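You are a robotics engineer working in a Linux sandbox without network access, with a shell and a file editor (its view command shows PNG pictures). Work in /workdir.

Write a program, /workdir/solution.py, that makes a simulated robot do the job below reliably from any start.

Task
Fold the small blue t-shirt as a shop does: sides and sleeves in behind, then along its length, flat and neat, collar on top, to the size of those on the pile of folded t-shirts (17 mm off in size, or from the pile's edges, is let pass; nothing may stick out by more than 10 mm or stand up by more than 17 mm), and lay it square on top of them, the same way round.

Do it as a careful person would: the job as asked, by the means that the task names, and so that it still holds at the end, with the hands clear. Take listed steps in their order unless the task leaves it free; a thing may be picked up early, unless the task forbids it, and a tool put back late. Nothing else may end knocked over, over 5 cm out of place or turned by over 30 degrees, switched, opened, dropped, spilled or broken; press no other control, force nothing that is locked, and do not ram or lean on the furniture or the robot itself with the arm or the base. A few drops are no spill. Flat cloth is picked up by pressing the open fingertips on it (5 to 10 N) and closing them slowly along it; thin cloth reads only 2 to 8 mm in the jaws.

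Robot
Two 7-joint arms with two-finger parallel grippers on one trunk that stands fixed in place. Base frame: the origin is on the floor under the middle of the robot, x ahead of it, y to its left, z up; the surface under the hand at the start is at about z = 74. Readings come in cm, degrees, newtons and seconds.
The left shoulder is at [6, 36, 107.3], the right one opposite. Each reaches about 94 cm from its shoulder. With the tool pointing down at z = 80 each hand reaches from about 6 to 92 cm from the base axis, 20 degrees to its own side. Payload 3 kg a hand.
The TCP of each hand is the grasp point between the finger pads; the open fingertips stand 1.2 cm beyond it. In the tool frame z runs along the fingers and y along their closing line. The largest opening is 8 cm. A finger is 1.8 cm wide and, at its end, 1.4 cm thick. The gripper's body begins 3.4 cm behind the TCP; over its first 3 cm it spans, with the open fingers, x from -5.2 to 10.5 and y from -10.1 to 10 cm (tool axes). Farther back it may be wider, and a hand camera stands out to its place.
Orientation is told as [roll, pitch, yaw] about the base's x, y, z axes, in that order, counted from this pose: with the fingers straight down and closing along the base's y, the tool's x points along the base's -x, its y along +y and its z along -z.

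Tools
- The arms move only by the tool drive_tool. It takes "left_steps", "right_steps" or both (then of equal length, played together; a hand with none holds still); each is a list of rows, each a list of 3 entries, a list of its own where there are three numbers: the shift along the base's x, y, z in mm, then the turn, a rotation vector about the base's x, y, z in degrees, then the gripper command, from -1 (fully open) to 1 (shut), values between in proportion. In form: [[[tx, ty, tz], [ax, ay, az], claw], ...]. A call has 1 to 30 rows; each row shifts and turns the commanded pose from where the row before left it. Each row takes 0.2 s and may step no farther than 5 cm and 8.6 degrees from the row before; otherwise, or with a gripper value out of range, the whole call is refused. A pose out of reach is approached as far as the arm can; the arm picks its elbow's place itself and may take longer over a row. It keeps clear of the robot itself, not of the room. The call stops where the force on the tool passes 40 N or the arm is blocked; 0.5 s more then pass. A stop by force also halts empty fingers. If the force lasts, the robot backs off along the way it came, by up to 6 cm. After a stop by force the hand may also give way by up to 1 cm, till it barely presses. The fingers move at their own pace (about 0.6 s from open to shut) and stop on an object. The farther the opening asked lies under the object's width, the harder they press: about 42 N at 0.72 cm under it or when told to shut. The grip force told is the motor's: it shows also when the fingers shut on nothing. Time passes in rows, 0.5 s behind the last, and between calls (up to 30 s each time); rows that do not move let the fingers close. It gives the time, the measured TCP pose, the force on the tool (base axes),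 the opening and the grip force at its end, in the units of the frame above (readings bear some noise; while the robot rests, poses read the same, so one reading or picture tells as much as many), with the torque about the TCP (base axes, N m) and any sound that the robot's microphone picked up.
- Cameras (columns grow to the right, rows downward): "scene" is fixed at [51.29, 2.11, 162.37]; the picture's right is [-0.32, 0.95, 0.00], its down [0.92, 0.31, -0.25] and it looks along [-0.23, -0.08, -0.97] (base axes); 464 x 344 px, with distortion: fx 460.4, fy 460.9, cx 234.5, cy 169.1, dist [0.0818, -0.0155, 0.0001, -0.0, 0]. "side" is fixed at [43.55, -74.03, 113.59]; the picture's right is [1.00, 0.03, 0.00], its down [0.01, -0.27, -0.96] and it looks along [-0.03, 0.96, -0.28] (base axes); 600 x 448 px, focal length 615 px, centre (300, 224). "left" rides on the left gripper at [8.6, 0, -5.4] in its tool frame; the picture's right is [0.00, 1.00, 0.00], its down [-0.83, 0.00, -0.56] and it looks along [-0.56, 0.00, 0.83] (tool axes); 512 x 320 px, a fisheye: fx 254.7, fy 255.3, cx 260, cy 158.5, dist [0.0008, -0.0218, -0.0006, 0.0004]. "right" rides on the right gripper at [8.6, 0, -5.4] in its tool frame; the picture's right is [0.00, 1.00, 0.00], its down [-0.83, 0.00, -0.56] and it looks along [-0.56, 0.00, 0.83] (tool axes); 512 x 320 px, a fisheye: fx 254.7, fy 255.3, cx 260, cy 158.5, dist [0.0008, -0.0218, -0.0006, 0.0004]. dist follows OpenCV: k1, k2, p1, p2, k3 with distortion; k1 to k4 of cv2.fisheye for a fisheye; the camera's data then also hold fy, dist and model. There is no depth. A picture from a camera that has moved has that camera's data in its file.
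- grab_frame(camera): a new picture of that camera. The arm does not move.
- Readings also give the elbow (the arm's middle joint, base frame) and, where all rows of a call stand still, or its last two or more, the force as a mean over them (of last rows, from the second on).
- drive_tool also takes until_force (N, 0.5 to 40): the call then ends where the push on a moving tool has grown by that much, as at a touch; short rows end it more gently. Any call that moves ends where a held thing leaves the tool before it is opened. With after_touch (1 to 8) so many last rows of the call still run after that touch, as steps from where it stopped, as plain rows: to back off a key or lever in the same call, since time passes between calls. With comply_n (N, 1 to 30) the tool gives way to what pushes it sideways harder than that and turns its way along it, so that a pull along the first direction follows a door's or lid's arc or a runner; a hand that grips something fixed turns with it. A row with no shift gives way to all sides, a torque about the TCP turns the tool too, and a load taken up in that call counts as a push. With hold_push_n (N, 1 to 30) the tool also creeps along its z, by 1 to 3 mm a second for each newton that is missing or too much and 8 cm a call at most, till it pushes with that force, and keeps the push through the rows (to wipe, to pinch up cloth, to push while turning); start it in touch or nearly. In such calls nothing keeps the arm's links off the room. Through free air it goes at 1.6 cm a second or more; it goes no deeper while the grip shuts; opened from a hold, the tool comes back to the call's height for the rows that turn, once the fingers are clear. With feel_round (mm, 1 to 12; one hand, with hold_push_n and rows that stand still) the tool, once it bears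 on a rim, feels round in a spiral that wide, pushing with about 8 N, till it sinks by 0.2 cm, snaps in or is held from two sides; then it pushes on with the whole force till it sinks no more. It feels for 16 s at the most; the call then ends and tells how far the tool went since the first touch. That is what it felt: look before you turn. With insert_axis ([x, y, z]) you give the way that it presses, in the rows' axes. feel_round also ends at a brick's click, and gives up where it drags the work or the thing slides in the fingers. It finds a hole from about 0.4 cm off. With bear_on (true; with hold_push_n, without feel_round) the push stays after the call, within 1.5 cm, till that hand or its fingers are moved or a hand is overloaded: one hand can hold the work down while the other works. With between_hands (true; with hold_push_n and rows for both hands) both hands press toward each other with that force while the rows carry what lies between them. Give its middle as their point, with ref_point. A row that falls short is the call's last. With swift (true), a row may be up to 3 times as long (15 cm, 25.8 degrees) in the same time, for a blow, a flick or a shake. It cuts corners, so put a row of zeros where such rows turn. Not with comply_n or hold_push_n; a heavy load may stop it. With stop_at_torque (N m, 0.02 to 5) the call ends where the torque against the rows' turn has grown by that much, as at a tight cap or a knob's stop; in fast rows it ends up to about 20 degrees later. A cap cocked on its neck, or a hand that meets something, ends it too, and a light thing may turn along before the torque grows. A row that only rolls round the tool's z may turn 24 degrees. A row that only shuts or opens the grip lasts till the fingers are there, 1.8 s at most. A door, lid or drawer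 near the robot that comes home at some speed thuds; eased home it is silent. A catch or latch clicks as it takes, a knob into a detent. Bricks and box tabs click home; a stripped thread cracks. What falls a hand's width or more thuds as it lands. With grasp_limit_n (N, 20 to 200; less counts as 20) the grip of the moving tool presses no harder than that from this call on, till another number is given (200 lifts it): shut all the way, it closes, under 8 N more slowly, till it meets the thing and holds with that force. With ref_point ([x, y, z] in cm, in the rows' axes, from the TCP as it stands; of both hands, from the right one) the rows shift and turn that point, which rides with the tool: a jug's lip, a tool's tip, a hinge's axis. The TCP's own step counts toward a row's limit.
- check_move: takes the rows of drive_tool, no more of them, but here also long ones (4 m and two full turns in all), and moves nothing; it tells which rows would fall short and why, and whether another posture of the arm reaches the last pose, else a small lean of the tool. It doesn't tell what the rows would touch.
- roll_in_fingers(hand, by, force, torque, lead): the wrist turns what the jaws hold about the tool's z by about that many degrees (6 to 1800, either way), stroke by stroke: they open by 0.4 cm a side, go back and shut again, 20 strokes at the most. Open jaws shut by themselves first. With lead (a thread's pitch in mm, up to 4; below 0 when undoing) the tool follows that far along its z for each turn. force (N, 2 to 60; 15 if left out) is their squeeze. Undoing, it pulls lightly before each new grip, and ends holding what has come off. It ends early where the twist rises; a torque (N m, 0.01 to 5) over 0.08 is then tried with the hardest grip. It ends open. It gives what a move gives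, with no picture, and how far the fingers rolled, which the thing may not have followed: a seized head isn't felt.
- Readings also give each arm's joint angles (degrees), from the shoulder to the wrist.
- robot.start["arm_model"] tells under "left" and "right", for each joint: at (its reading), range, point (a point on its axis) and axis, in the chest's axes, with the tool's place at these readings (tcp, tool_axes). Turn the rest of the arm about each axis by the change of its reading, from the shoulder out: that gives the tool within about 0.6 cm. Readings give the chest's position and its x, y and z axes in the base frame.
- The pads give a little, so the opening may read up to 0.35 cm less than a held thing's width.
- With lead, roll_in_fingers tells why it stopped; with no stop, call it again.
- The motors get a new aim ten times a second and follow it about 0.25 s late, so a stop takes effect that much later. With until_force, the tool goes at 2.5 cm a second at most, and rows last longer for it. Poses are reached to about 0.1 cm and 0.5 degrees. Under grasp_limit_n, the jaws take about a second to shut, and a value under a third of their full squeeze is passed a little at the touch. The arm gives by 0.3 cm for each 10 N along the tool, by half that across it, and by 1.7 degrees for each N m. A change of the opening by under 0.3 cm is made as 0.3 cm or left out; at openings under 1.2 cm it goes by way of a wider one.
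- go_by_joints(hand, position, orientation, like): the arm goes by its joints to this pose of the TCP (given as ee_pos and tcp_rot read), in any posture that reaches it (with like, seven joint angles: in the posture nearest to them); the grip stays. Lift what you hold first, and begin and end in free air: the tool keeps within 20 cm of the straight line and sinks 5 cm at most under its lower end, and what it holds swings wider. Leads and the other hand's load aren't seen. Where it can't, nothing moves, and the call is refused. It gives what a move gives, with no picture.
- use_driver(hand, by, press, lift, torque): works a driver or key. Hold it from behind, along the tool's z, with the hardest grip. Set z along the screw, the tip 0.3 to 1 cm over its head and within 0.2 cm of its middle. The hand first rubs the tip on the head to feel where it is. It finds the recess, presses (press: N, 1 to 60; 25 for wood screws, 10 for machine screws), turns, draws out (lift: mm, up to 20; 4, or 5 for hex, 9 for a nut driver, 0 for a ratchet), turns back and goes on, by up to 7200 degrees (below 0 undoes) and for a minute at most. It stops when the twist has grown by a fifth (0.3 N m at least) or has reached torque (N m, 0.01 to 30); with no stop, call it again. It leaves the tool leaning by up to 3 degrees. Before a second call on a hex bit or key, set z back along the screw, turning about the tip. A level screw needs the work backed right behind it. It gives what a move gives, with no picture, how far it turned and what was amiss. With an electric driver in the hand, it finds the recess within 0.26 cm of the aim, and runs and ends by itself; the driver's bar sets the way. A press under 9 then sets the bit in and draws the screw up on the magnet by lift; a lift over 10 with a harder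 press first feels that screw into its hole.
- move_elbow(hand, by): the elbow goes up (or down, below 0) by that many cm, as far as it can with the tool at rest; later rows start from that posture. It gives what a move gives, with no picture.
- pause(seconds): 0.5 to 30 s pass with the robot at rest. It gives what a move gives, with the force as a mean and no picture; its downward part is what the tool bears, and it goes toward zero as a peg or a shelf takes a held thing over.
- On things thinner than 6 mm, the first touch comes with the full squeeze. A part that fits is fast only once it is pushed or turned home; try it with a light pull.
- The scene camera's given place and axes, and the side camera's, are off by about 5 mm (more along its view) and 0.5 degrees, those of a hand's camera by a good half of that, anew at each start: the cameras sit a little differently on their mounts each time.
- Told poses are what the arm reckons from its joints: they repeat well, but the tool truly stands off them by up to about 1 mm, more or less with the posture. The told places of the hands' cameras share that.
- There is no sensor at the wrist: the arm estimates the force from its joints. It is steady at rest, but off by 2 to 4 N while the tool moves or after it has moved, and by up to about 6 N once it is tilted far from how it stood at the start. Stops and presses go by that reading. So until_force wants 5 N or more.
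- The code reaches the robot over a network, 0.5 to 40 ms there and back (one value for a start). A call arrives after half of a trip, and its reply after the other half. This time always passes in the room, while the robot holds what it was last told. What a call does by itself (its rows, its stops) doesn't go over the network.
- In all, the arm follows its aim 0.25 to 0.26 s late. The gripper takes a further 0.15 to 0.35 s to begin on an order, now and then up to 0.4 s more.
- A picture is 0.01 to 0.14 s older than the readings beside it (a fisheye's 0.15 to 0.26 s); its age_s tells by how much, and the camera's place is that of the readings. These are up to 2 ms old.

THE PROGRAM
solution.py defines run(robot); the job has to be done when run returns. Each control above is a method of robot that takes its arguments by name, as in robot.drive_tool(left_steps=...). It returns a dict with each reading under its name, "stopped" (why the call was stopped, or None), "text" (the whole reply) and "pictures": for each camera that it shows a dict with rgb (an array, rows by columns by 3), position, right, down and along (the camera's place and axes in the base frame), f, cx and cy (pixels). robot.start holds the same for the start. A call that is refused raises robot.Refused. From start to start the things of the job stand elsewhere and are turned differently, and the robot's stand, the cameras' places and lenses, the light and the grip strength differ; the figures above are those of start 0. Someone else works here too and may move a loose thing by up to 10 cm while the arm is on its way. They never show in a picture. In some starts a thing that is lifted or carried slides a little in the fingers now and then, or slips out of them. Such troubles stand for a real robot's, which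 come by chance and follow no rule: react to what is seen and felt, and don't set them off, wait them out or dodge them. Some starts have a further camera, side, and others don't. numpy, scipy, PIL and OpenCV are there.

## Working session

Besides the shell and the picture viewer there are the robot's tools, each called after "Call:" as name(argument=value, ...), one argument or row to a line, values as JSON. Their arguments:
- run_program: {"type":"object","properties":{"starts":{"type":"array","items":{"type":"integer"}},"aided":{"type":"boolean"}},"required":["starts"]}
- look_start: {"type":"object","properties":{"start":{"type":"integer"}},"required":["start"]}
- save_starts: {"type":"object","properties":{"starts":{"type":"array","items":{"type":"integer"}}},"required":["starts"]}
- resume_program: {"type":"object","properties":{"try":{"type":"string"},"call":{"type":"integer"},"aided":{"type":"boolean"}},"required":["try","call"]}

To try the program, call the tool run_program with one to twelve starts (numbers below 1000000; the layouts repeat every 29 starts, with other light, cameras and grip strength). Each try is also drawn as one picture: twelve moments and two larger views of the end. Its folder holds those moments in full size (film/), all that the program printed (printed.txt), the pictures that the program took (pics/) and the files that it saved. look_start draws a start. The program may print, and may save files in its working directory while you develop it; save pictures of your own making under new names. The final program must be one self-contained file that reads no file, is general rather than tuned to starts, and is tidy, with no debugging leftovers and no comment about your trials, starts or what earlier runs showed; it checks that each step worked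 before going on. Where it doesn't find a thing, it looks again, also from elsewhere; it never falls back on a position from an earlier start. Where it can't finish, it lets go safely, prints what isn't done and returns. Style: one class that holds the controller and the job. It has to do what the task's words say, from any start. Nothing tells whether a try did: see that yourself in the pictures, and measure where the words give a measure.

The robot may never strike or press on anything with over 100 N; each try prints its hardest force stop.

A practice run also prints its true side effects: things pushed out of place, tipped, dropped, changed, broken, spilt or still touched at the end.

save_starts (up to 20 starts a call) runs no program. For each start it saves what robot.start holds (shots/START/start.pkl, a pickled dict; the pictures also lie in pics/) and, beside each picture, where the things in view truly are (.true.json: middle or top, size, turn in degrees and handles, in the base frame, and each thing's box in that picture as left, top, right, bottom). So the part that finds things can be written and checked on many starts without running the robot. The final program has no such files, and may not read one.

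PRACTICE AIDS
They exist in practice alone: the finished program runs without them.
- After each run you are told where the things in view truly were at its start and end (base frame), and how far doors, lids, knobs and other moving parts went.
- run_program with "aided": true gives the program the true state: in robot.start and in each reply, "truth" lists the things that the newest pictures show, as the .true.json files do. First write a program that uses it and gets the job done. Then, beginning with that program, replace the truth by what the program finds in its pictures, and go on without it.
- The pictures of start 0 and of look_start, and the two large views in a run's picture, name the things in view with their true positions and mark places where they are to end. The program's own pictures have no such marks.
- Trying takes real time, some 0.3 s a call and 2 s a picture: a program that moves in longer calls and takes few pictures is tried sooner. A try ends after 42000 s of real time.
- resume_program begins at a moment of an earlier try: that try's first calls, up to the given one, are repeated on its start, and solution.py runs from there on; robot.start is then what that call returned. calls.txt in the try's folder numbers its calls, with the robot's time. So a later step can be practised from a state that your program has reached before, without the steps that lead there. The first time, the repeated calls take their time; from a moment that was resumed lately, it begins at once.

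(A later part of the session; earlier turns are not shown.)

View /tmp/m.png

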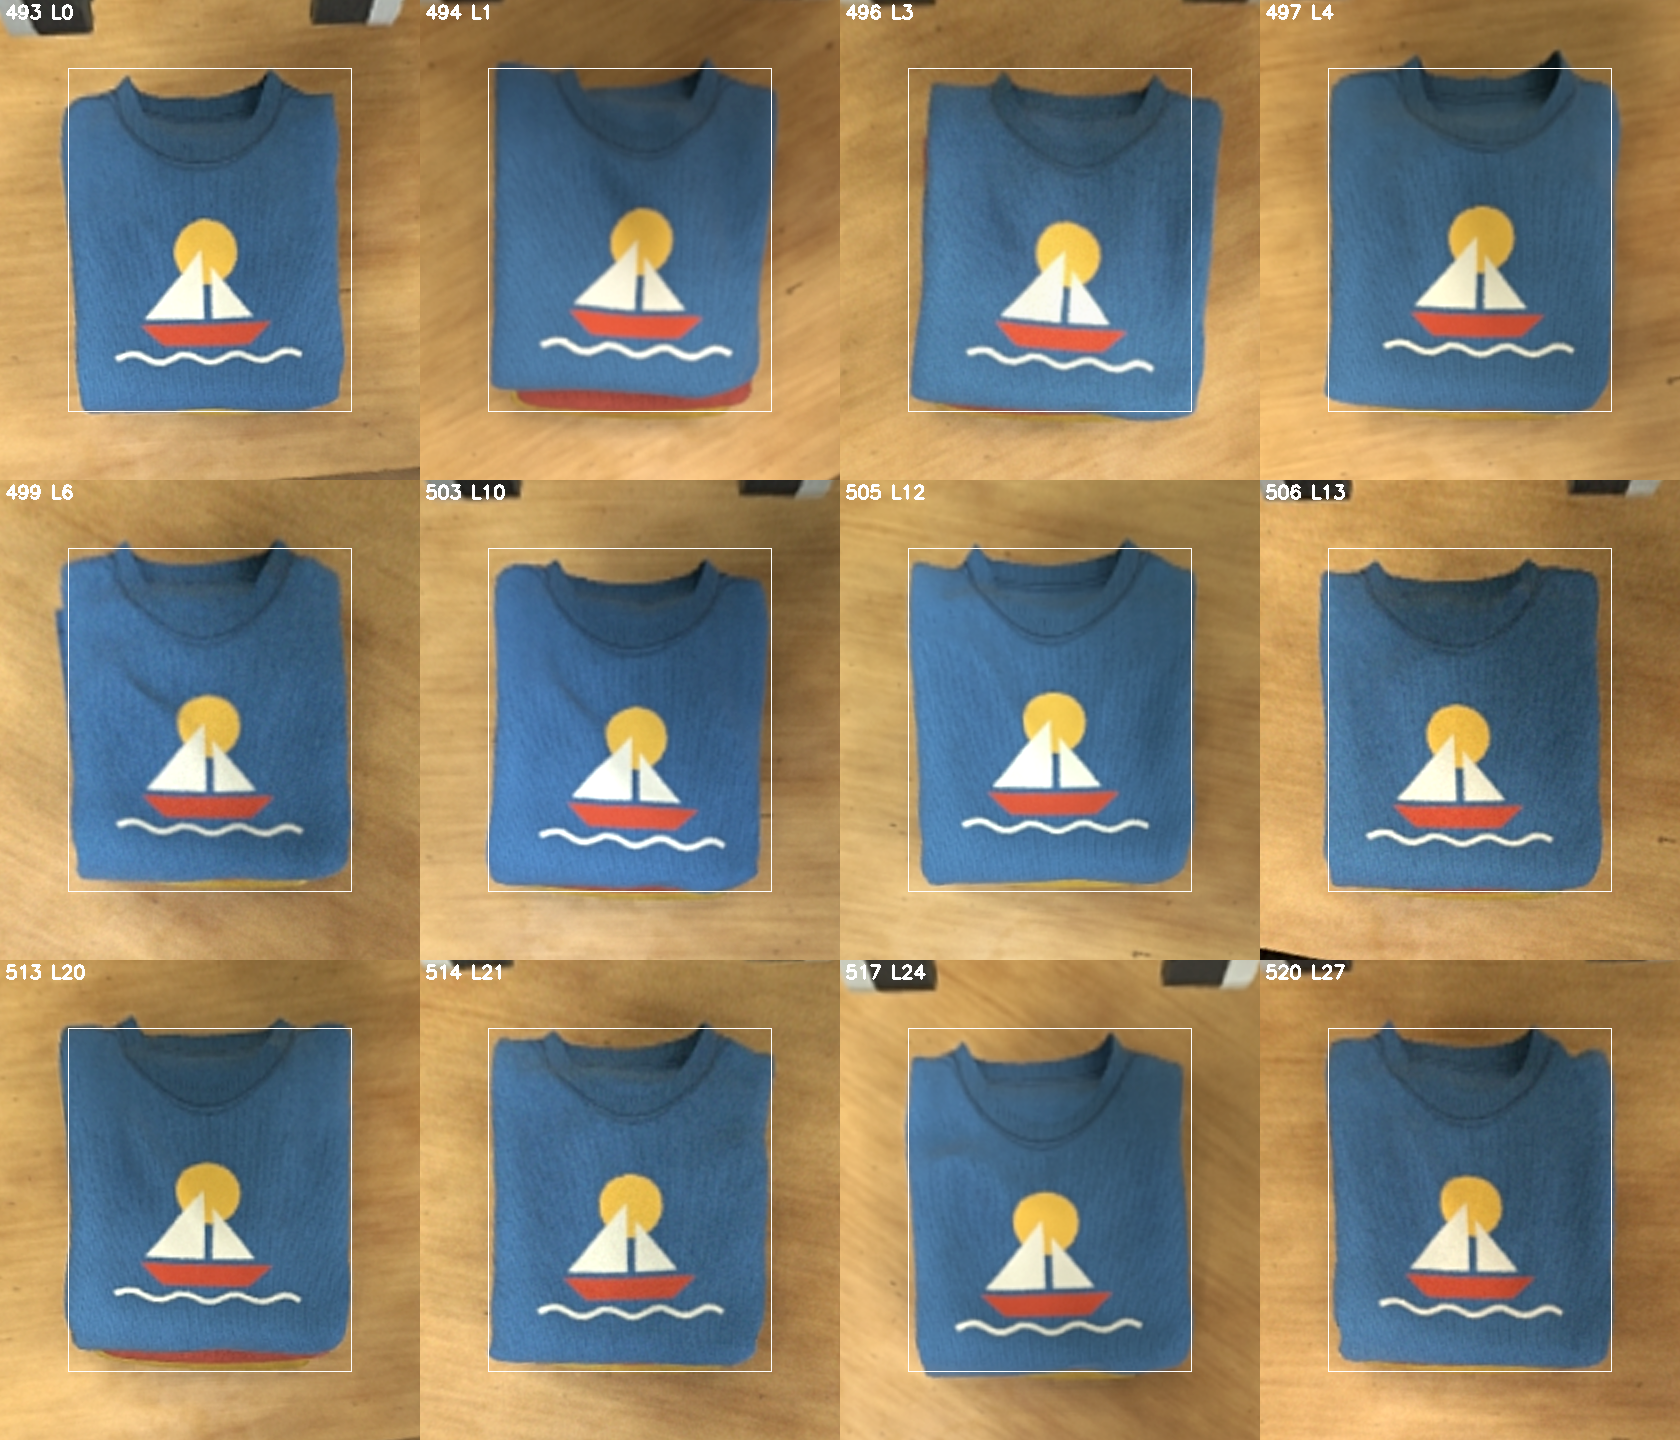

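```bash
cd /workdir && ls && cmp solution.py dev/src_v13.py && echo same && wc solution.py
```

```text
dev
pics
runs
shots
solution.py
src.py
start0
same
  971  6188 54174 solution.py
```

```bash
cd /workdir && sed -n 1,420p solution.py
```

```text
"""Fold a t-shirt as a shop does and lay it on the pile of folded ones.

The shirt lies face down. Both hands fold each side in, then the collar half over the
hem half, which brings the front to the top. The packet is turned round on the table,
and the right hand draws it up onto the pile by a corner of its fold.

Lengths are in cm and angles in degrees. A frame is (x, y, heading) on the table; its own
coordinates are (along, across), with "along" pointing toward the collar. A pose is
(x, y, z, yaw, lean toward x, lean toward y, opening).
"""
from contextlib import suppress

import cv2
import numpy as np
from scipy.ndimage import map_coordinates
from scipy.optimize import least_squares
from scipy.spatial.transform import Rotation


class ShirtFolder:
    HANDS = ("left", "right")
    SIDE = {"left": 1, "right": -1}
    OTHER = {"left": "right", "right": "left"}
    SHOULDER = {"left": np.array([6.0, 36.0, 107.3]), "right": np.array([6.0, -36.0, 107.3])}
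    WRIST_RANGE = (24.0, 69.0)
    FINGERTIP = 1.2
    TRIES = 4

    # Half of the shirt's outline, from the middle of the hem to the middle of the neck.
    HALF_OUTLINE = np.array([(0, 0), (0, 16.65), (26.2, 16.65), (24.8, 20.45), (33.8, 26.05),
                             (39.35, 16.75), (40.85, 13.45), (43.3, 7.2), (44.9, 5.45),
                             (43.5, 2.8), (43.15, 0)])
    LENGTH = 44.9

    # The top view that all pictures are mapped to.
    CELL = 0.2
    GRID_X = np.arange(8, 116, CELL, dtype=np.float32)
    GRID_Y = np.arange(-85, 75, CELL, dtype=np.float32)
    # The table's red, green and blue over its green, under neutral light.
    WOOD = np.array([1.285, 1.0, 0.594], np.float32)

    # Side fold grips: along, across, skew of the closing line, bite, allowance for the fold's roundness.
    # The hem end is folded a little narrower, so that the collar half covers it.
    SLEEVE = (34.0, 25.9, 10, 3.3, 1.4)
    HEM = (1.8, 16.65, 0, 3.0, -0.6)
    # Length fold grips, on the shoulders: across, bite, allowance, height at which they let go.
    COLLAR = (7.5, 4.6, 1.35, 2.2)
    # The height of a fold's swing over its radius. The length fold is rolled low, so that the sleeves cannot fall open.
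    SIDE_ARCH, LENGTH_ARCH = 0.88, 0.52
    # The left hand leans outward in the length fold, so that the wrists keep apart.
    SPLAY = {"left": 11, "right": 0}
    # The packet is drawn along its diagonal, this far turned from its length.
    DIAGONAL = 40
    # It trails like a cart: its axle is this far behind the grip, and comes into line over this distance.
    TRAIL, SETTLING = 18.0, 10.0
    # The corner is carried this high over the pile, so that the packet does not shove the top shirt.
    PULL_HEIGHT = 10.0
    # The pile's rim holds the lower half back, which shifts the halves sideways by this much.
    PULL_SHEAR = 0.9
    # The held corner is set down this far (along, across) from its place, since it shifts as the fingers open.
    PULL_AIM = (-0.1, -0.15)
    # How far the trailing corner runs to the right of the track: when drawn straight, and more for each degree of bend.
    TAIL_OFFSET = (0.72, -0.04)
    # What the job lets pass in size and place.
    TOLERANCE = 1.7

    class Trouble(Exception):
        """The job cannot be finished."""

    class Mishap(Trouble):
        """A step went wrong and may be tried again."""

    def __init__(self, robot):
        self.robot = robot
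        self.state = robot.start
        self.table = 74.0
        self.rise = 4.0
        self.shirt = self.pile = self.packet = None
        self.length = self.width = self.size = self.front = None
        self.folded = set()
        self.bare = np.zeros((len(self.GRID_X), len(self.GRID_Y)), bool)
        self.camera_shift = {hand: self.camera_offset(hand) for hand in self.HANDS}
        self.aim = {hand: np.array([0, 0, 0, 0, 0, 0, self.state[hand + "_opening"]], float) for hand in self.HANDS}
        self.sent = {}
        for hand in self.HANDS:
            self.resync(hand)

    # ------------------------------------------------------------------ geometry

    @staticmethod
    def heading(angle):
        return np.array([np.cos(np.radians(angle)), np.sin(np.radians(angle))])

    @staticmethod
    def bearing(vector):
        return np.degrees(np.arctan2(vector[1], vector[0]))

    def to_base(self, frame, local):
        c, s = self.heading(frame[2])
        return np.asarray(local) @ np.array([[c, s], [-s, c]]) + frame[:2]

    def to_local(self, frame, points):
        c, s = self.heading(frame[2])
        return (np.asarray(points)[..., :2] - frame[:2]) @ np.array([[c, -s], [s, c]])

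    def moved(self, frame, along, across, turn=0):
        return np.append(self.to_base(frame, (along, across)), frame[2] + turn)

    @staticmethod
    def trace(corners):
        return np.vstack([np.linspace(a, b, 12) for a, b in zip(corners, corners[1:])])

    def rectangle(self, margin=0.0):
        corners = np.array([(1, 1), (1, -1), (-1, -1), (-1, 1), (1, 1)])
        return self.trace(corners * (self.length / 2 + margin, self.width / 2 + margin))

    def clearance(self, frame, outline):
        """The least distance of an outline from the pile."""
        local = np.abs(self.to_local(self.pile, self.to_base(frame, outline))) - (self.length / 2, self.width / 2)
        return np.linalg.norm(np.maximum(local, 0), axis=1).min()

    def floor_at(self, point):
        """The height above the table of what a shirt would lie on at a point."""
        over_pile = self.length is not None and self.clearance(np.append(point, 0), np.zeros((1, 2))) == 0
        return self.rise if over_pile else 0.0

    @staticmethod
    def alike(frame, other):
        return np.linalg.norm((frame - other)[:2]) < 1.5 and abs(frame[2] - other[2]) < 5

    def span(self, hand, frame, along, across):
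        """The level distance of a point of the frame from a shoulder."""
        return np.linalg.norm(self.to_base(frame, (along, across)) - self.SHOULDER[hand][:2])

    def left_edge(self):
        """The y up to which the table has been seen; a wall may stand there."""
        return self.cells(self.bare)[:, 1].max(initial=48)

    # -------------------------------------------------------------------- motion

    def pose(self, point, height, yaw, opening, lean=(0, 0)):
        """The fingertips this high above a point of the table."""
        return np.array([*point, self.table + self.FINGERTIP + height, yaw, *lean, opening], float)

    @staticmethod
    def changed(pose, shift=(0, 0), up=0.0, opening=None):
        return np.array([*(pose[:2] + shift), pose[2] + up, *pose[3:6], pose[6] if opening is None else opening])

    @staticmethod
    def attitude(yaw, lean):
        return Rotation.from_rotvec((lean[1], -lean[0], 0), degrees=True) * Rotation.from_euler("z", yaw, degrees=True)

    def side_lean(self, pose):
        """The part of a pose's lean that keeps both fingertips level."""
        ahead = self.heading(pose[3])
        return ahead * (ahead @ pose[4:6])

    def stretch(self, hand, pose):
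        """The distance of the wrist from the shoulder."""
        outward = self.heading(self.bearing(pose[:2] - self.SHOULDER[hand][:2]))
        wrist = pose[:3] + self.attitude(pose[3], pose[4:6]).apply((0, 0, 20.7)) - 8.8 * np.append(outward, 0)
        return np.linalg.norm(wrist - self.SHOULDER[hand])

    def command(self, hand, pose):
        """The TCP's place and attitude for a pose; the hand leans where the arm would be too straight or too bent."""
        stretch, (least, most) = self.stretch(hand, pose), self.WRIST_RANGE
        outward, ahead = self.heading(self.bearing(pose[:2] - self.SHOULDER[hand][:2])), self.heading(pose[3])
        share = outward @ ahead
        extra = (ahead * np.clip(3.6 * max(stretch - most, 0) * share / (share ** 2 + 0.08), -15, 15)
                 - outward * np.clip(3 * (least - stretch), 0, 15))
        cosine, sine = self.heading(np.linalg.norm(extra + self.side_lean(pose)))
        shift = np.append(-self.FINGERTIP * np.radians(extra), 0.9 * sine + self.FINGERTIP * (cosine - 1))
        return pose[:3] + shift, self.attitude(pose[3], pose[4:6] + extra)

    def place_of(self, hand):
        return np.array(self.state[hand + "_ee_pos"], float)

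    def resync(self, hand):
        """Take the measured pose as the commanded one."""
        attitude = Rotation.from_euler("xyz", self.state[hand + "_tcp_rot"], degrees=True)
        down = attitude.apply((0, 0, -1))
        lean = self.heading(self.bearing(down)) * np.degrees(np.arccos(min(-down[2], 1)))
        turn = (self.attitude(self.aim[hand][3], lean).inv() * attitude).as_rotvec(degrees=True)[2]
        self.aim[hand] = np.array([*self.place_of(hand), self.aim[hand][3] + turn, *lean, self.aim[hand][6]])
        self.sent[hand] = (self.place_of(hand), attitude)

    def rows_through(self, hand, poses):
        """Rows from the commanded pose through these; a turn too large for one row is made up in the next."""
        rows = []
        for pose in poses:
            (place, attitude), (last_place, last_attitude) = self.command(hand, pose), self.sent[hand]
            turn = (attitude * last_attitude.inv()).as_rotvec(degrees=True)
            turn *= 8.5 / max(np.linalg.norm(turn), 8.5)
            rows.append([(10 * (place - last_place)).tolist(), turn.tolist(), float(np.clip(1 - pose[6] / 4, -1, 1))])
            self.sent[hand] = (place, Rotation.from_rotvec(turn, degrees=True) * last_attitude)
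        self.aim[hand] = poses[-1]
        return rows

    def fits_rows(self, hand, poses):
        commands = [self.command(hand, pose) for pose in poses]
        return all(np.linalg.norm(b[0] - a[0]) < 4.6 and (b[1] * a[1].inv()).magnitude() < np.radians(8)
                   for a, b in zip(commands, commands[1:]))

    def plan(self, paths):
        """One pose a row for each hand, so that the hands pass their waypoints together."""
        steps = {hand: [self.aim[hand]] for hand in paths}
        for waypoints in zip(*paths.values()):
            ends = dict(zip(paths, waypoints))
            count = int(max(np.abs((end - steps[hand][-1])[:4] / (4.6, 4.6, 4.6, 8)).max() for hand, end in ends.items())) + 1
            while not all(self.fits_rows(hand, np.linspace(steps[hand][-1], end, count + 1)) for hand, end in ends.items()):
                count += 1
            for hand, end in ends.items():
                steps[hand].extend(np.linspace(steps[hand][-1], end, count + 1)[1:])
        return {hand: np.array(poses[1:]) for hand, poses in steps.items()}

    def drive(self, steps, **options):
        """One call of the robot; gives the reason if the hands did not get to its end."""
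        rows = {hand + "_steps": self.rows_through(hand, poses) for hand, poses in steps.items()}
        self.state = self.robot.drive_tool(**rows, **options)
        stopped = self.state["stopped"]
        if not stopped and any(np.linalg.norm(self.sent[hand][0] - self.place_of(hand)) > 1.5 for hand in steps):
            stopped = "a hand fell short"
        if stopped:
            for hand in steps:
                self.resync(hand)
        return stopped

    def move(self, **paths):
        """Drive one hand or both through their waypoints; after a stop that is no bump, go on in shorter calls."""
        for batch in (30, 4, 4):
            steps = self.plan(paths)
            for first in range(0, len(next(iter(steps.values()))), batch):
                part = {hand: poses[first:first + batch] for hand, poses in steps.items()}
                stopped = self.drive(part)
                if stopped:
                    break
            if not stopped:
                return
            if "force" in stopped:
                break
            reached = np.argmin(sum(np.linalg.norm((poses - self.aim[hand])[:, :4], axis=1) for hand, poses in part.items()))
            paths = {hand: poses[first + reached:] for hand, poses in steps.items()}
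            for hand in paths:
                self.raise_elbow(hand)
        raise self.Mishap(stopped)

    def travel(self, **goals):
        """Go to new poses above the things on the table; two hands pass each other on their own sides."""
        middle = np.mean([(self.aim[hand][1], goal[1]) for hand, goal in goals.items()])
        paths = {}
        for hand, goal in goals.items():
            ways = np.array([self.aim[hand], goal])
            ways[:, 2] = np.maximum(ways[:, 2], self.table + 10)
            ways[:, 0] = np.maximum(ways[:, 0], np.interp(np.abs(ways[:, 1] - self.SHOULDER[hand][1]), (6, 14), (46, 38)))
            if len(goals) == 2:
                ways[:, 1] += self.SIDE[hand] * np.maximum(16 - self.SIDE[hand] * (ways[:, 1] - middle), 0)
            paths[hand] = [*ways, goal]
        self.move(**paths)
        for hand in goals:
            self.raise_elbow(hand)

    def raise_elbow(self, hand):
        """Bring an elbow that has drifted sideways or toward the wall back above the line from shoulder to hand."""
        line = np.append(self.SHOULDER[hand][:2], self.bearing(self.place_of(hand) - self.SHOULDER[hand]))
        elbow = self.state[hand + "_elbow"]
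        along, across = self.to_local(line, elbow)
        if (abs(across) > 9 and along > 5) or elbow[1] > self.left_edge() - 13:
            self.state = self.robot.move_elbow(hand=hand, by=10)

    def feel(self, hand, point, expected):
        """The height of the surface at a point: where the fingertips touch twice running."""
        self.travel(**{hand: self.pose(point, expected - self.table + 2, self.aim[hand][3], 4.0)})
        for _ in range(self.TRIES):
            before = self.place_of(hand)[2]
            touched = self.drive({hand: [self.changed(self.aim[hand], up=-0.115 * row) for row in range(30)]}, until_force=6)
            if touched and before - self.place_of(hand)[2] < 0.3:
                height = self.place_of(hand)[2] - self.FINGERTIP
                self.move(**{hand: [self.changed(self.aim[hand], up=8)]})
                return height
        raise self.Trouble("no surface is felt")

    def let_down(self):
        """Set down whatever the hands hold, open them and lift them clear."""
        for hand in self.HANDS:
            pose = self.aim[hand]
            if pose[6] == 0 and self.holds(hand):
                self.move(**{hand: [self.changed(pose, up=min(self.table + self.floor_at(pose[:2]) + 4 - pose[2], 0))]})
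            if self.aim[hand][2] < self.table + 14 or pose[6] == 0:
                self.release([hand])

    # -------------------------------------------------------------------- vision

    def camera_offset(self, hand):
        """How far a hand's camera sits to the right of its told place, from the open fingers' mirror line."""
        picture = self.state["pictures"][hand]
        grey = cv2.GaussianBlur(picture["rgb"].min(axis=2).astype(np.float32), (0, 0), 1.0)
        slope = cv2.Sobel(np.log(grey + 20), cv2.CV_32F, 1, 0)[235:280]
        told = float(self.project(picture, *self.place_of(hand))[0])
        arms, doubled = np.arange(85, 135), round(2 * told) + np.arange(-40, 41)
        scores = [-(slope[:, k // 2 - arms] * slope[:, k - k // 2 + arms]).sum() for k in doubled]
        return 0.048 * (told - doubled[np.argmax(scores)] / 2)

    def corrected(self, camera, picture):
        shift = self.camera_shift.get(camera, 0.0)
        return {**picture, "position": np.array(picture["position"]) + shift * np.array(picture["right"])}

    def look(self, *cameras):
        return [self.corrected(camera, self.robot.grab_frame(camera=camera)["pictures"][camera]) for camera in cameras]

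    def viewpoint(self, hand, frame, floor, distance):
        """The pose within reach from which a hand's camera looks most steeply down on a frame's origin."""
        for lean in range(-12, 16, 3):
            pose = self.pose(frame[:2], floor - self.FINGERTIP, frame[2], 4.0, lean * self.heading(frame[2]))
            pose[:3] += self.attitude(pose[3], pose[4:6]).apply((8.6 - 0.48 * distance, 0, 0.88 * distance - 5.4))
            if self.stretch(hand, pose) < self.WRIST_RANGE[1]:
                break
        pose[1] = min(pose[1], self.left_edge() - 20)
        return pose

    @staticmethod
    def project(picture, x, y, z):
        """Pixel coordinates of base-frame points; -1 where the camera cannot see them."""
        offset = [v - np.float32(p) for v, p in zip((x, y, z), picture["position"])]
        a, b, depth = (sum(v * np.float32(c) for v, c in zip(offset, picture[axis]))
                       for axis in ("right", "down", "along"))
        k = [float(v) for v in picture.get("dist", np.zeros(5))]
        if picture.get("model") == "fisheye":
            radius = np.hypot(a, b) + 1e-6
            angle = np.arctan2(radius, depth)
            t = angle * angle
            scale = angle * (1 + t * (k[0] + t * (k[1] + t * (k[2] + t * k[3])))) / radius
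            seen = angle < 1.0
        else:
            front = np.maximum(depth, 1)
            t = np.minimum((a * a + b * b) / (front * front), 1)
            scale = (1 + t * (k[0] + t * (k[1] + t * k[4]))) / front
            seen = (depth > 1) & (t < 0.8)
        column = picture["f"] * a * scale + picture["cx"]
        row = picture.get("fy", picture["f"]) * b * scale + picture["cy"]
        return np.where(seen, column, -1).astype(np.float32), row.astype(np.float32)

    def balanced(self, picture):
        """The picture's smoothed colours without their cast, judged by the table."""
        rgb = cv2.GaussianBlur(picture["rgb"].astype(np.float32), (0, 0), 0.7)
        ratios = rgb[::2, ::2] / np.maximum(rgb[::2, ::2, 1:2], 20) / self.WOOD
        wood = ratios[np.all(np.abs(ratios - 1) < (0.17, 0.01, 0.25), axis=2)]
        return rgb / np.median(wood, axis=0) if len(wood) > 3000 else rgb

    def top_view(self, picture, colour, height):
        """Two masks on a plane at that height above the table: what has the colour, and the table round it."""
        r, g, b = cv2.split(self.balanced(picture))
        total = r + g + b + 15
        cool, red = (b - r) / total, (r - 2 * g + b) / total - 0.09
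        around = cool < -0.1
        if colour == "blue":
            sure = (cool > 0.085) & (b > 1.08 * g)
            score = np.where(cv2.dilate(sure.astype(np.uint8), np.ones((5, 5))) > 0, cool, np.minimum(cool, -0.02))
        elif colour == "red":
            score, around = red, around & (red < -0.05)
        else:
            warm = (r - g) / total
            score = np.minimum(warm - 0.65 * np.percentile(np.append(warm[around & (red < -0.05)], 0.1), 70), -0.1 - cool)
        maps = self.project(picture, self.GRID_X[:, None], self.GRID_Y[None, :], np.float32(self.table + height))
        found = cv2.remap(score.astype(np.float32), *maps, cv2.INTER_LINEAR, borderValue=-1) > 0
        found = cv2.morphologyEx(found.astype(np.uint8), cv2.MORPH_OPEN, cv2.getStructuringElement(cv2.MORPH_CROSS, (3, 3)))
        return found > 0, cv2.remap(around.astype(np.uint8), *maps, cv2.INTER_NEAREST) > 0

    def map_table(self, pictures):
        """Add what the pictures show of the table top."""
        for picture in pictures:
            seen = self.top_view(picture, "wood", 0)[0] | self.top_view(picture, "blue", 0)[0]
            self.bare |= cv2.morphologyEx(seen.astype(np.uint8), cv2.MORPH_OPEN, np.ones((9, 9))) > 0

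    def on_table(self, points):
        cells = (points - (self.GRID_X[0], self.GRID_Y[0])) / self.CELL
        return map_coordinates(self.bare.view(np.uint8), cells.T, order=0) > 0

    def cells(self, mask):
        return np.column_stack([self.GRID_X[rows], self.GRID_Y[columns]]).astype(float)

    def edge_points(self, view):
        """Points where the cloth borders on the table or the pile, and not on a finger."""
        cloth, around = (mask.astype(np.uint8) for mask in view)
        rim = cv2.morphologyEx(cloth, cv2.MORPH_GRADIENT, cv2.getStructuringElement(cv2.MORPH_CROSS, (3, 3)))
        return self.cells((rim > 0) & (cv2.dilate(around, np.ones((7, 7), np.uint8)) > 0))

    def shirt_views(self, pictures):
        return [self.top_view(picture, "blue", 0.2 + 0.15 * len(self.folded)) for picture in pictures]

    def shape(self):
        """Signed distances from the shirt's outline as far as it is folded, on a 1 mm grid."""
        outline = np.vstack([self.HALF_OUTLINE, self.HALF_OUTLINE[::-1] * (1, -1)])
        mask = np.zeros((1000, 1000), np.uint8)
        cv2.fillPoly(mask, [np.round((outline[:, ::-1] * 10 + (500, 200)) * 16).astype(np.int32)], 1, shift=4)
        for hand in self.folded:
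            mask[:, self.SIDE[hand] * (np.arange(1000) - 500) > self.width * 5] = 0
        return (cv2.distanceTransform(1 - mask, cv2.DIST_L2, 5) - cv2.distanceTransform(mask, cv2.DIST_L2, 5)) / 10

    @staticmethod
    def outside(shape, local):
        return map_coordinates(shape, (local * 10 + (200, 500)).T, order=1, mode="nearest")

    def search(self, views):
        """The frame in which the shirt best covers the cloth that the views show."""
        shape = self.shape()
        score = np.clip(sum(cloth.astype(np.float32) - around for cloth, around in views), -1, 1)
        score = cv2.copyMakeBorder(score[::5, ::5], 36, 36, 36, 36, cv2.BORDER_CONSTANT, value=0)
        offsets = np.stack(np.meshgrid(np.arange(-36, 37), np.arange(-36, 37), indexing="ij"), -1).reshape(-1, 2)
        best = (150, None)
        for angle in range(-90, 91, 5):
            local = self.to_local(np.array([0, 0, angle]), offsets) + (self.LENGTH / 2, 0)
            stamp = (self.outside(shape, local) < 0).astype(np.float32).reshape(73, 73)
            _, value, _, (column, row) = cv2.minMaxLoc(cv2.matchTemplate(score, stamp, cv2.TM_CCORR))
            if value > best[0]:
                best = (value, self.moved(np.array([self.GRID_X[0] + row, self.GRID_Y[0] + column, angle]), -self.LENGTH / 2, 0))
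        return best[1]

    def fit(self, points, frame):
        """Refine the shirt's frame on edge points; also gives the share of them that lie on its outline."""
```

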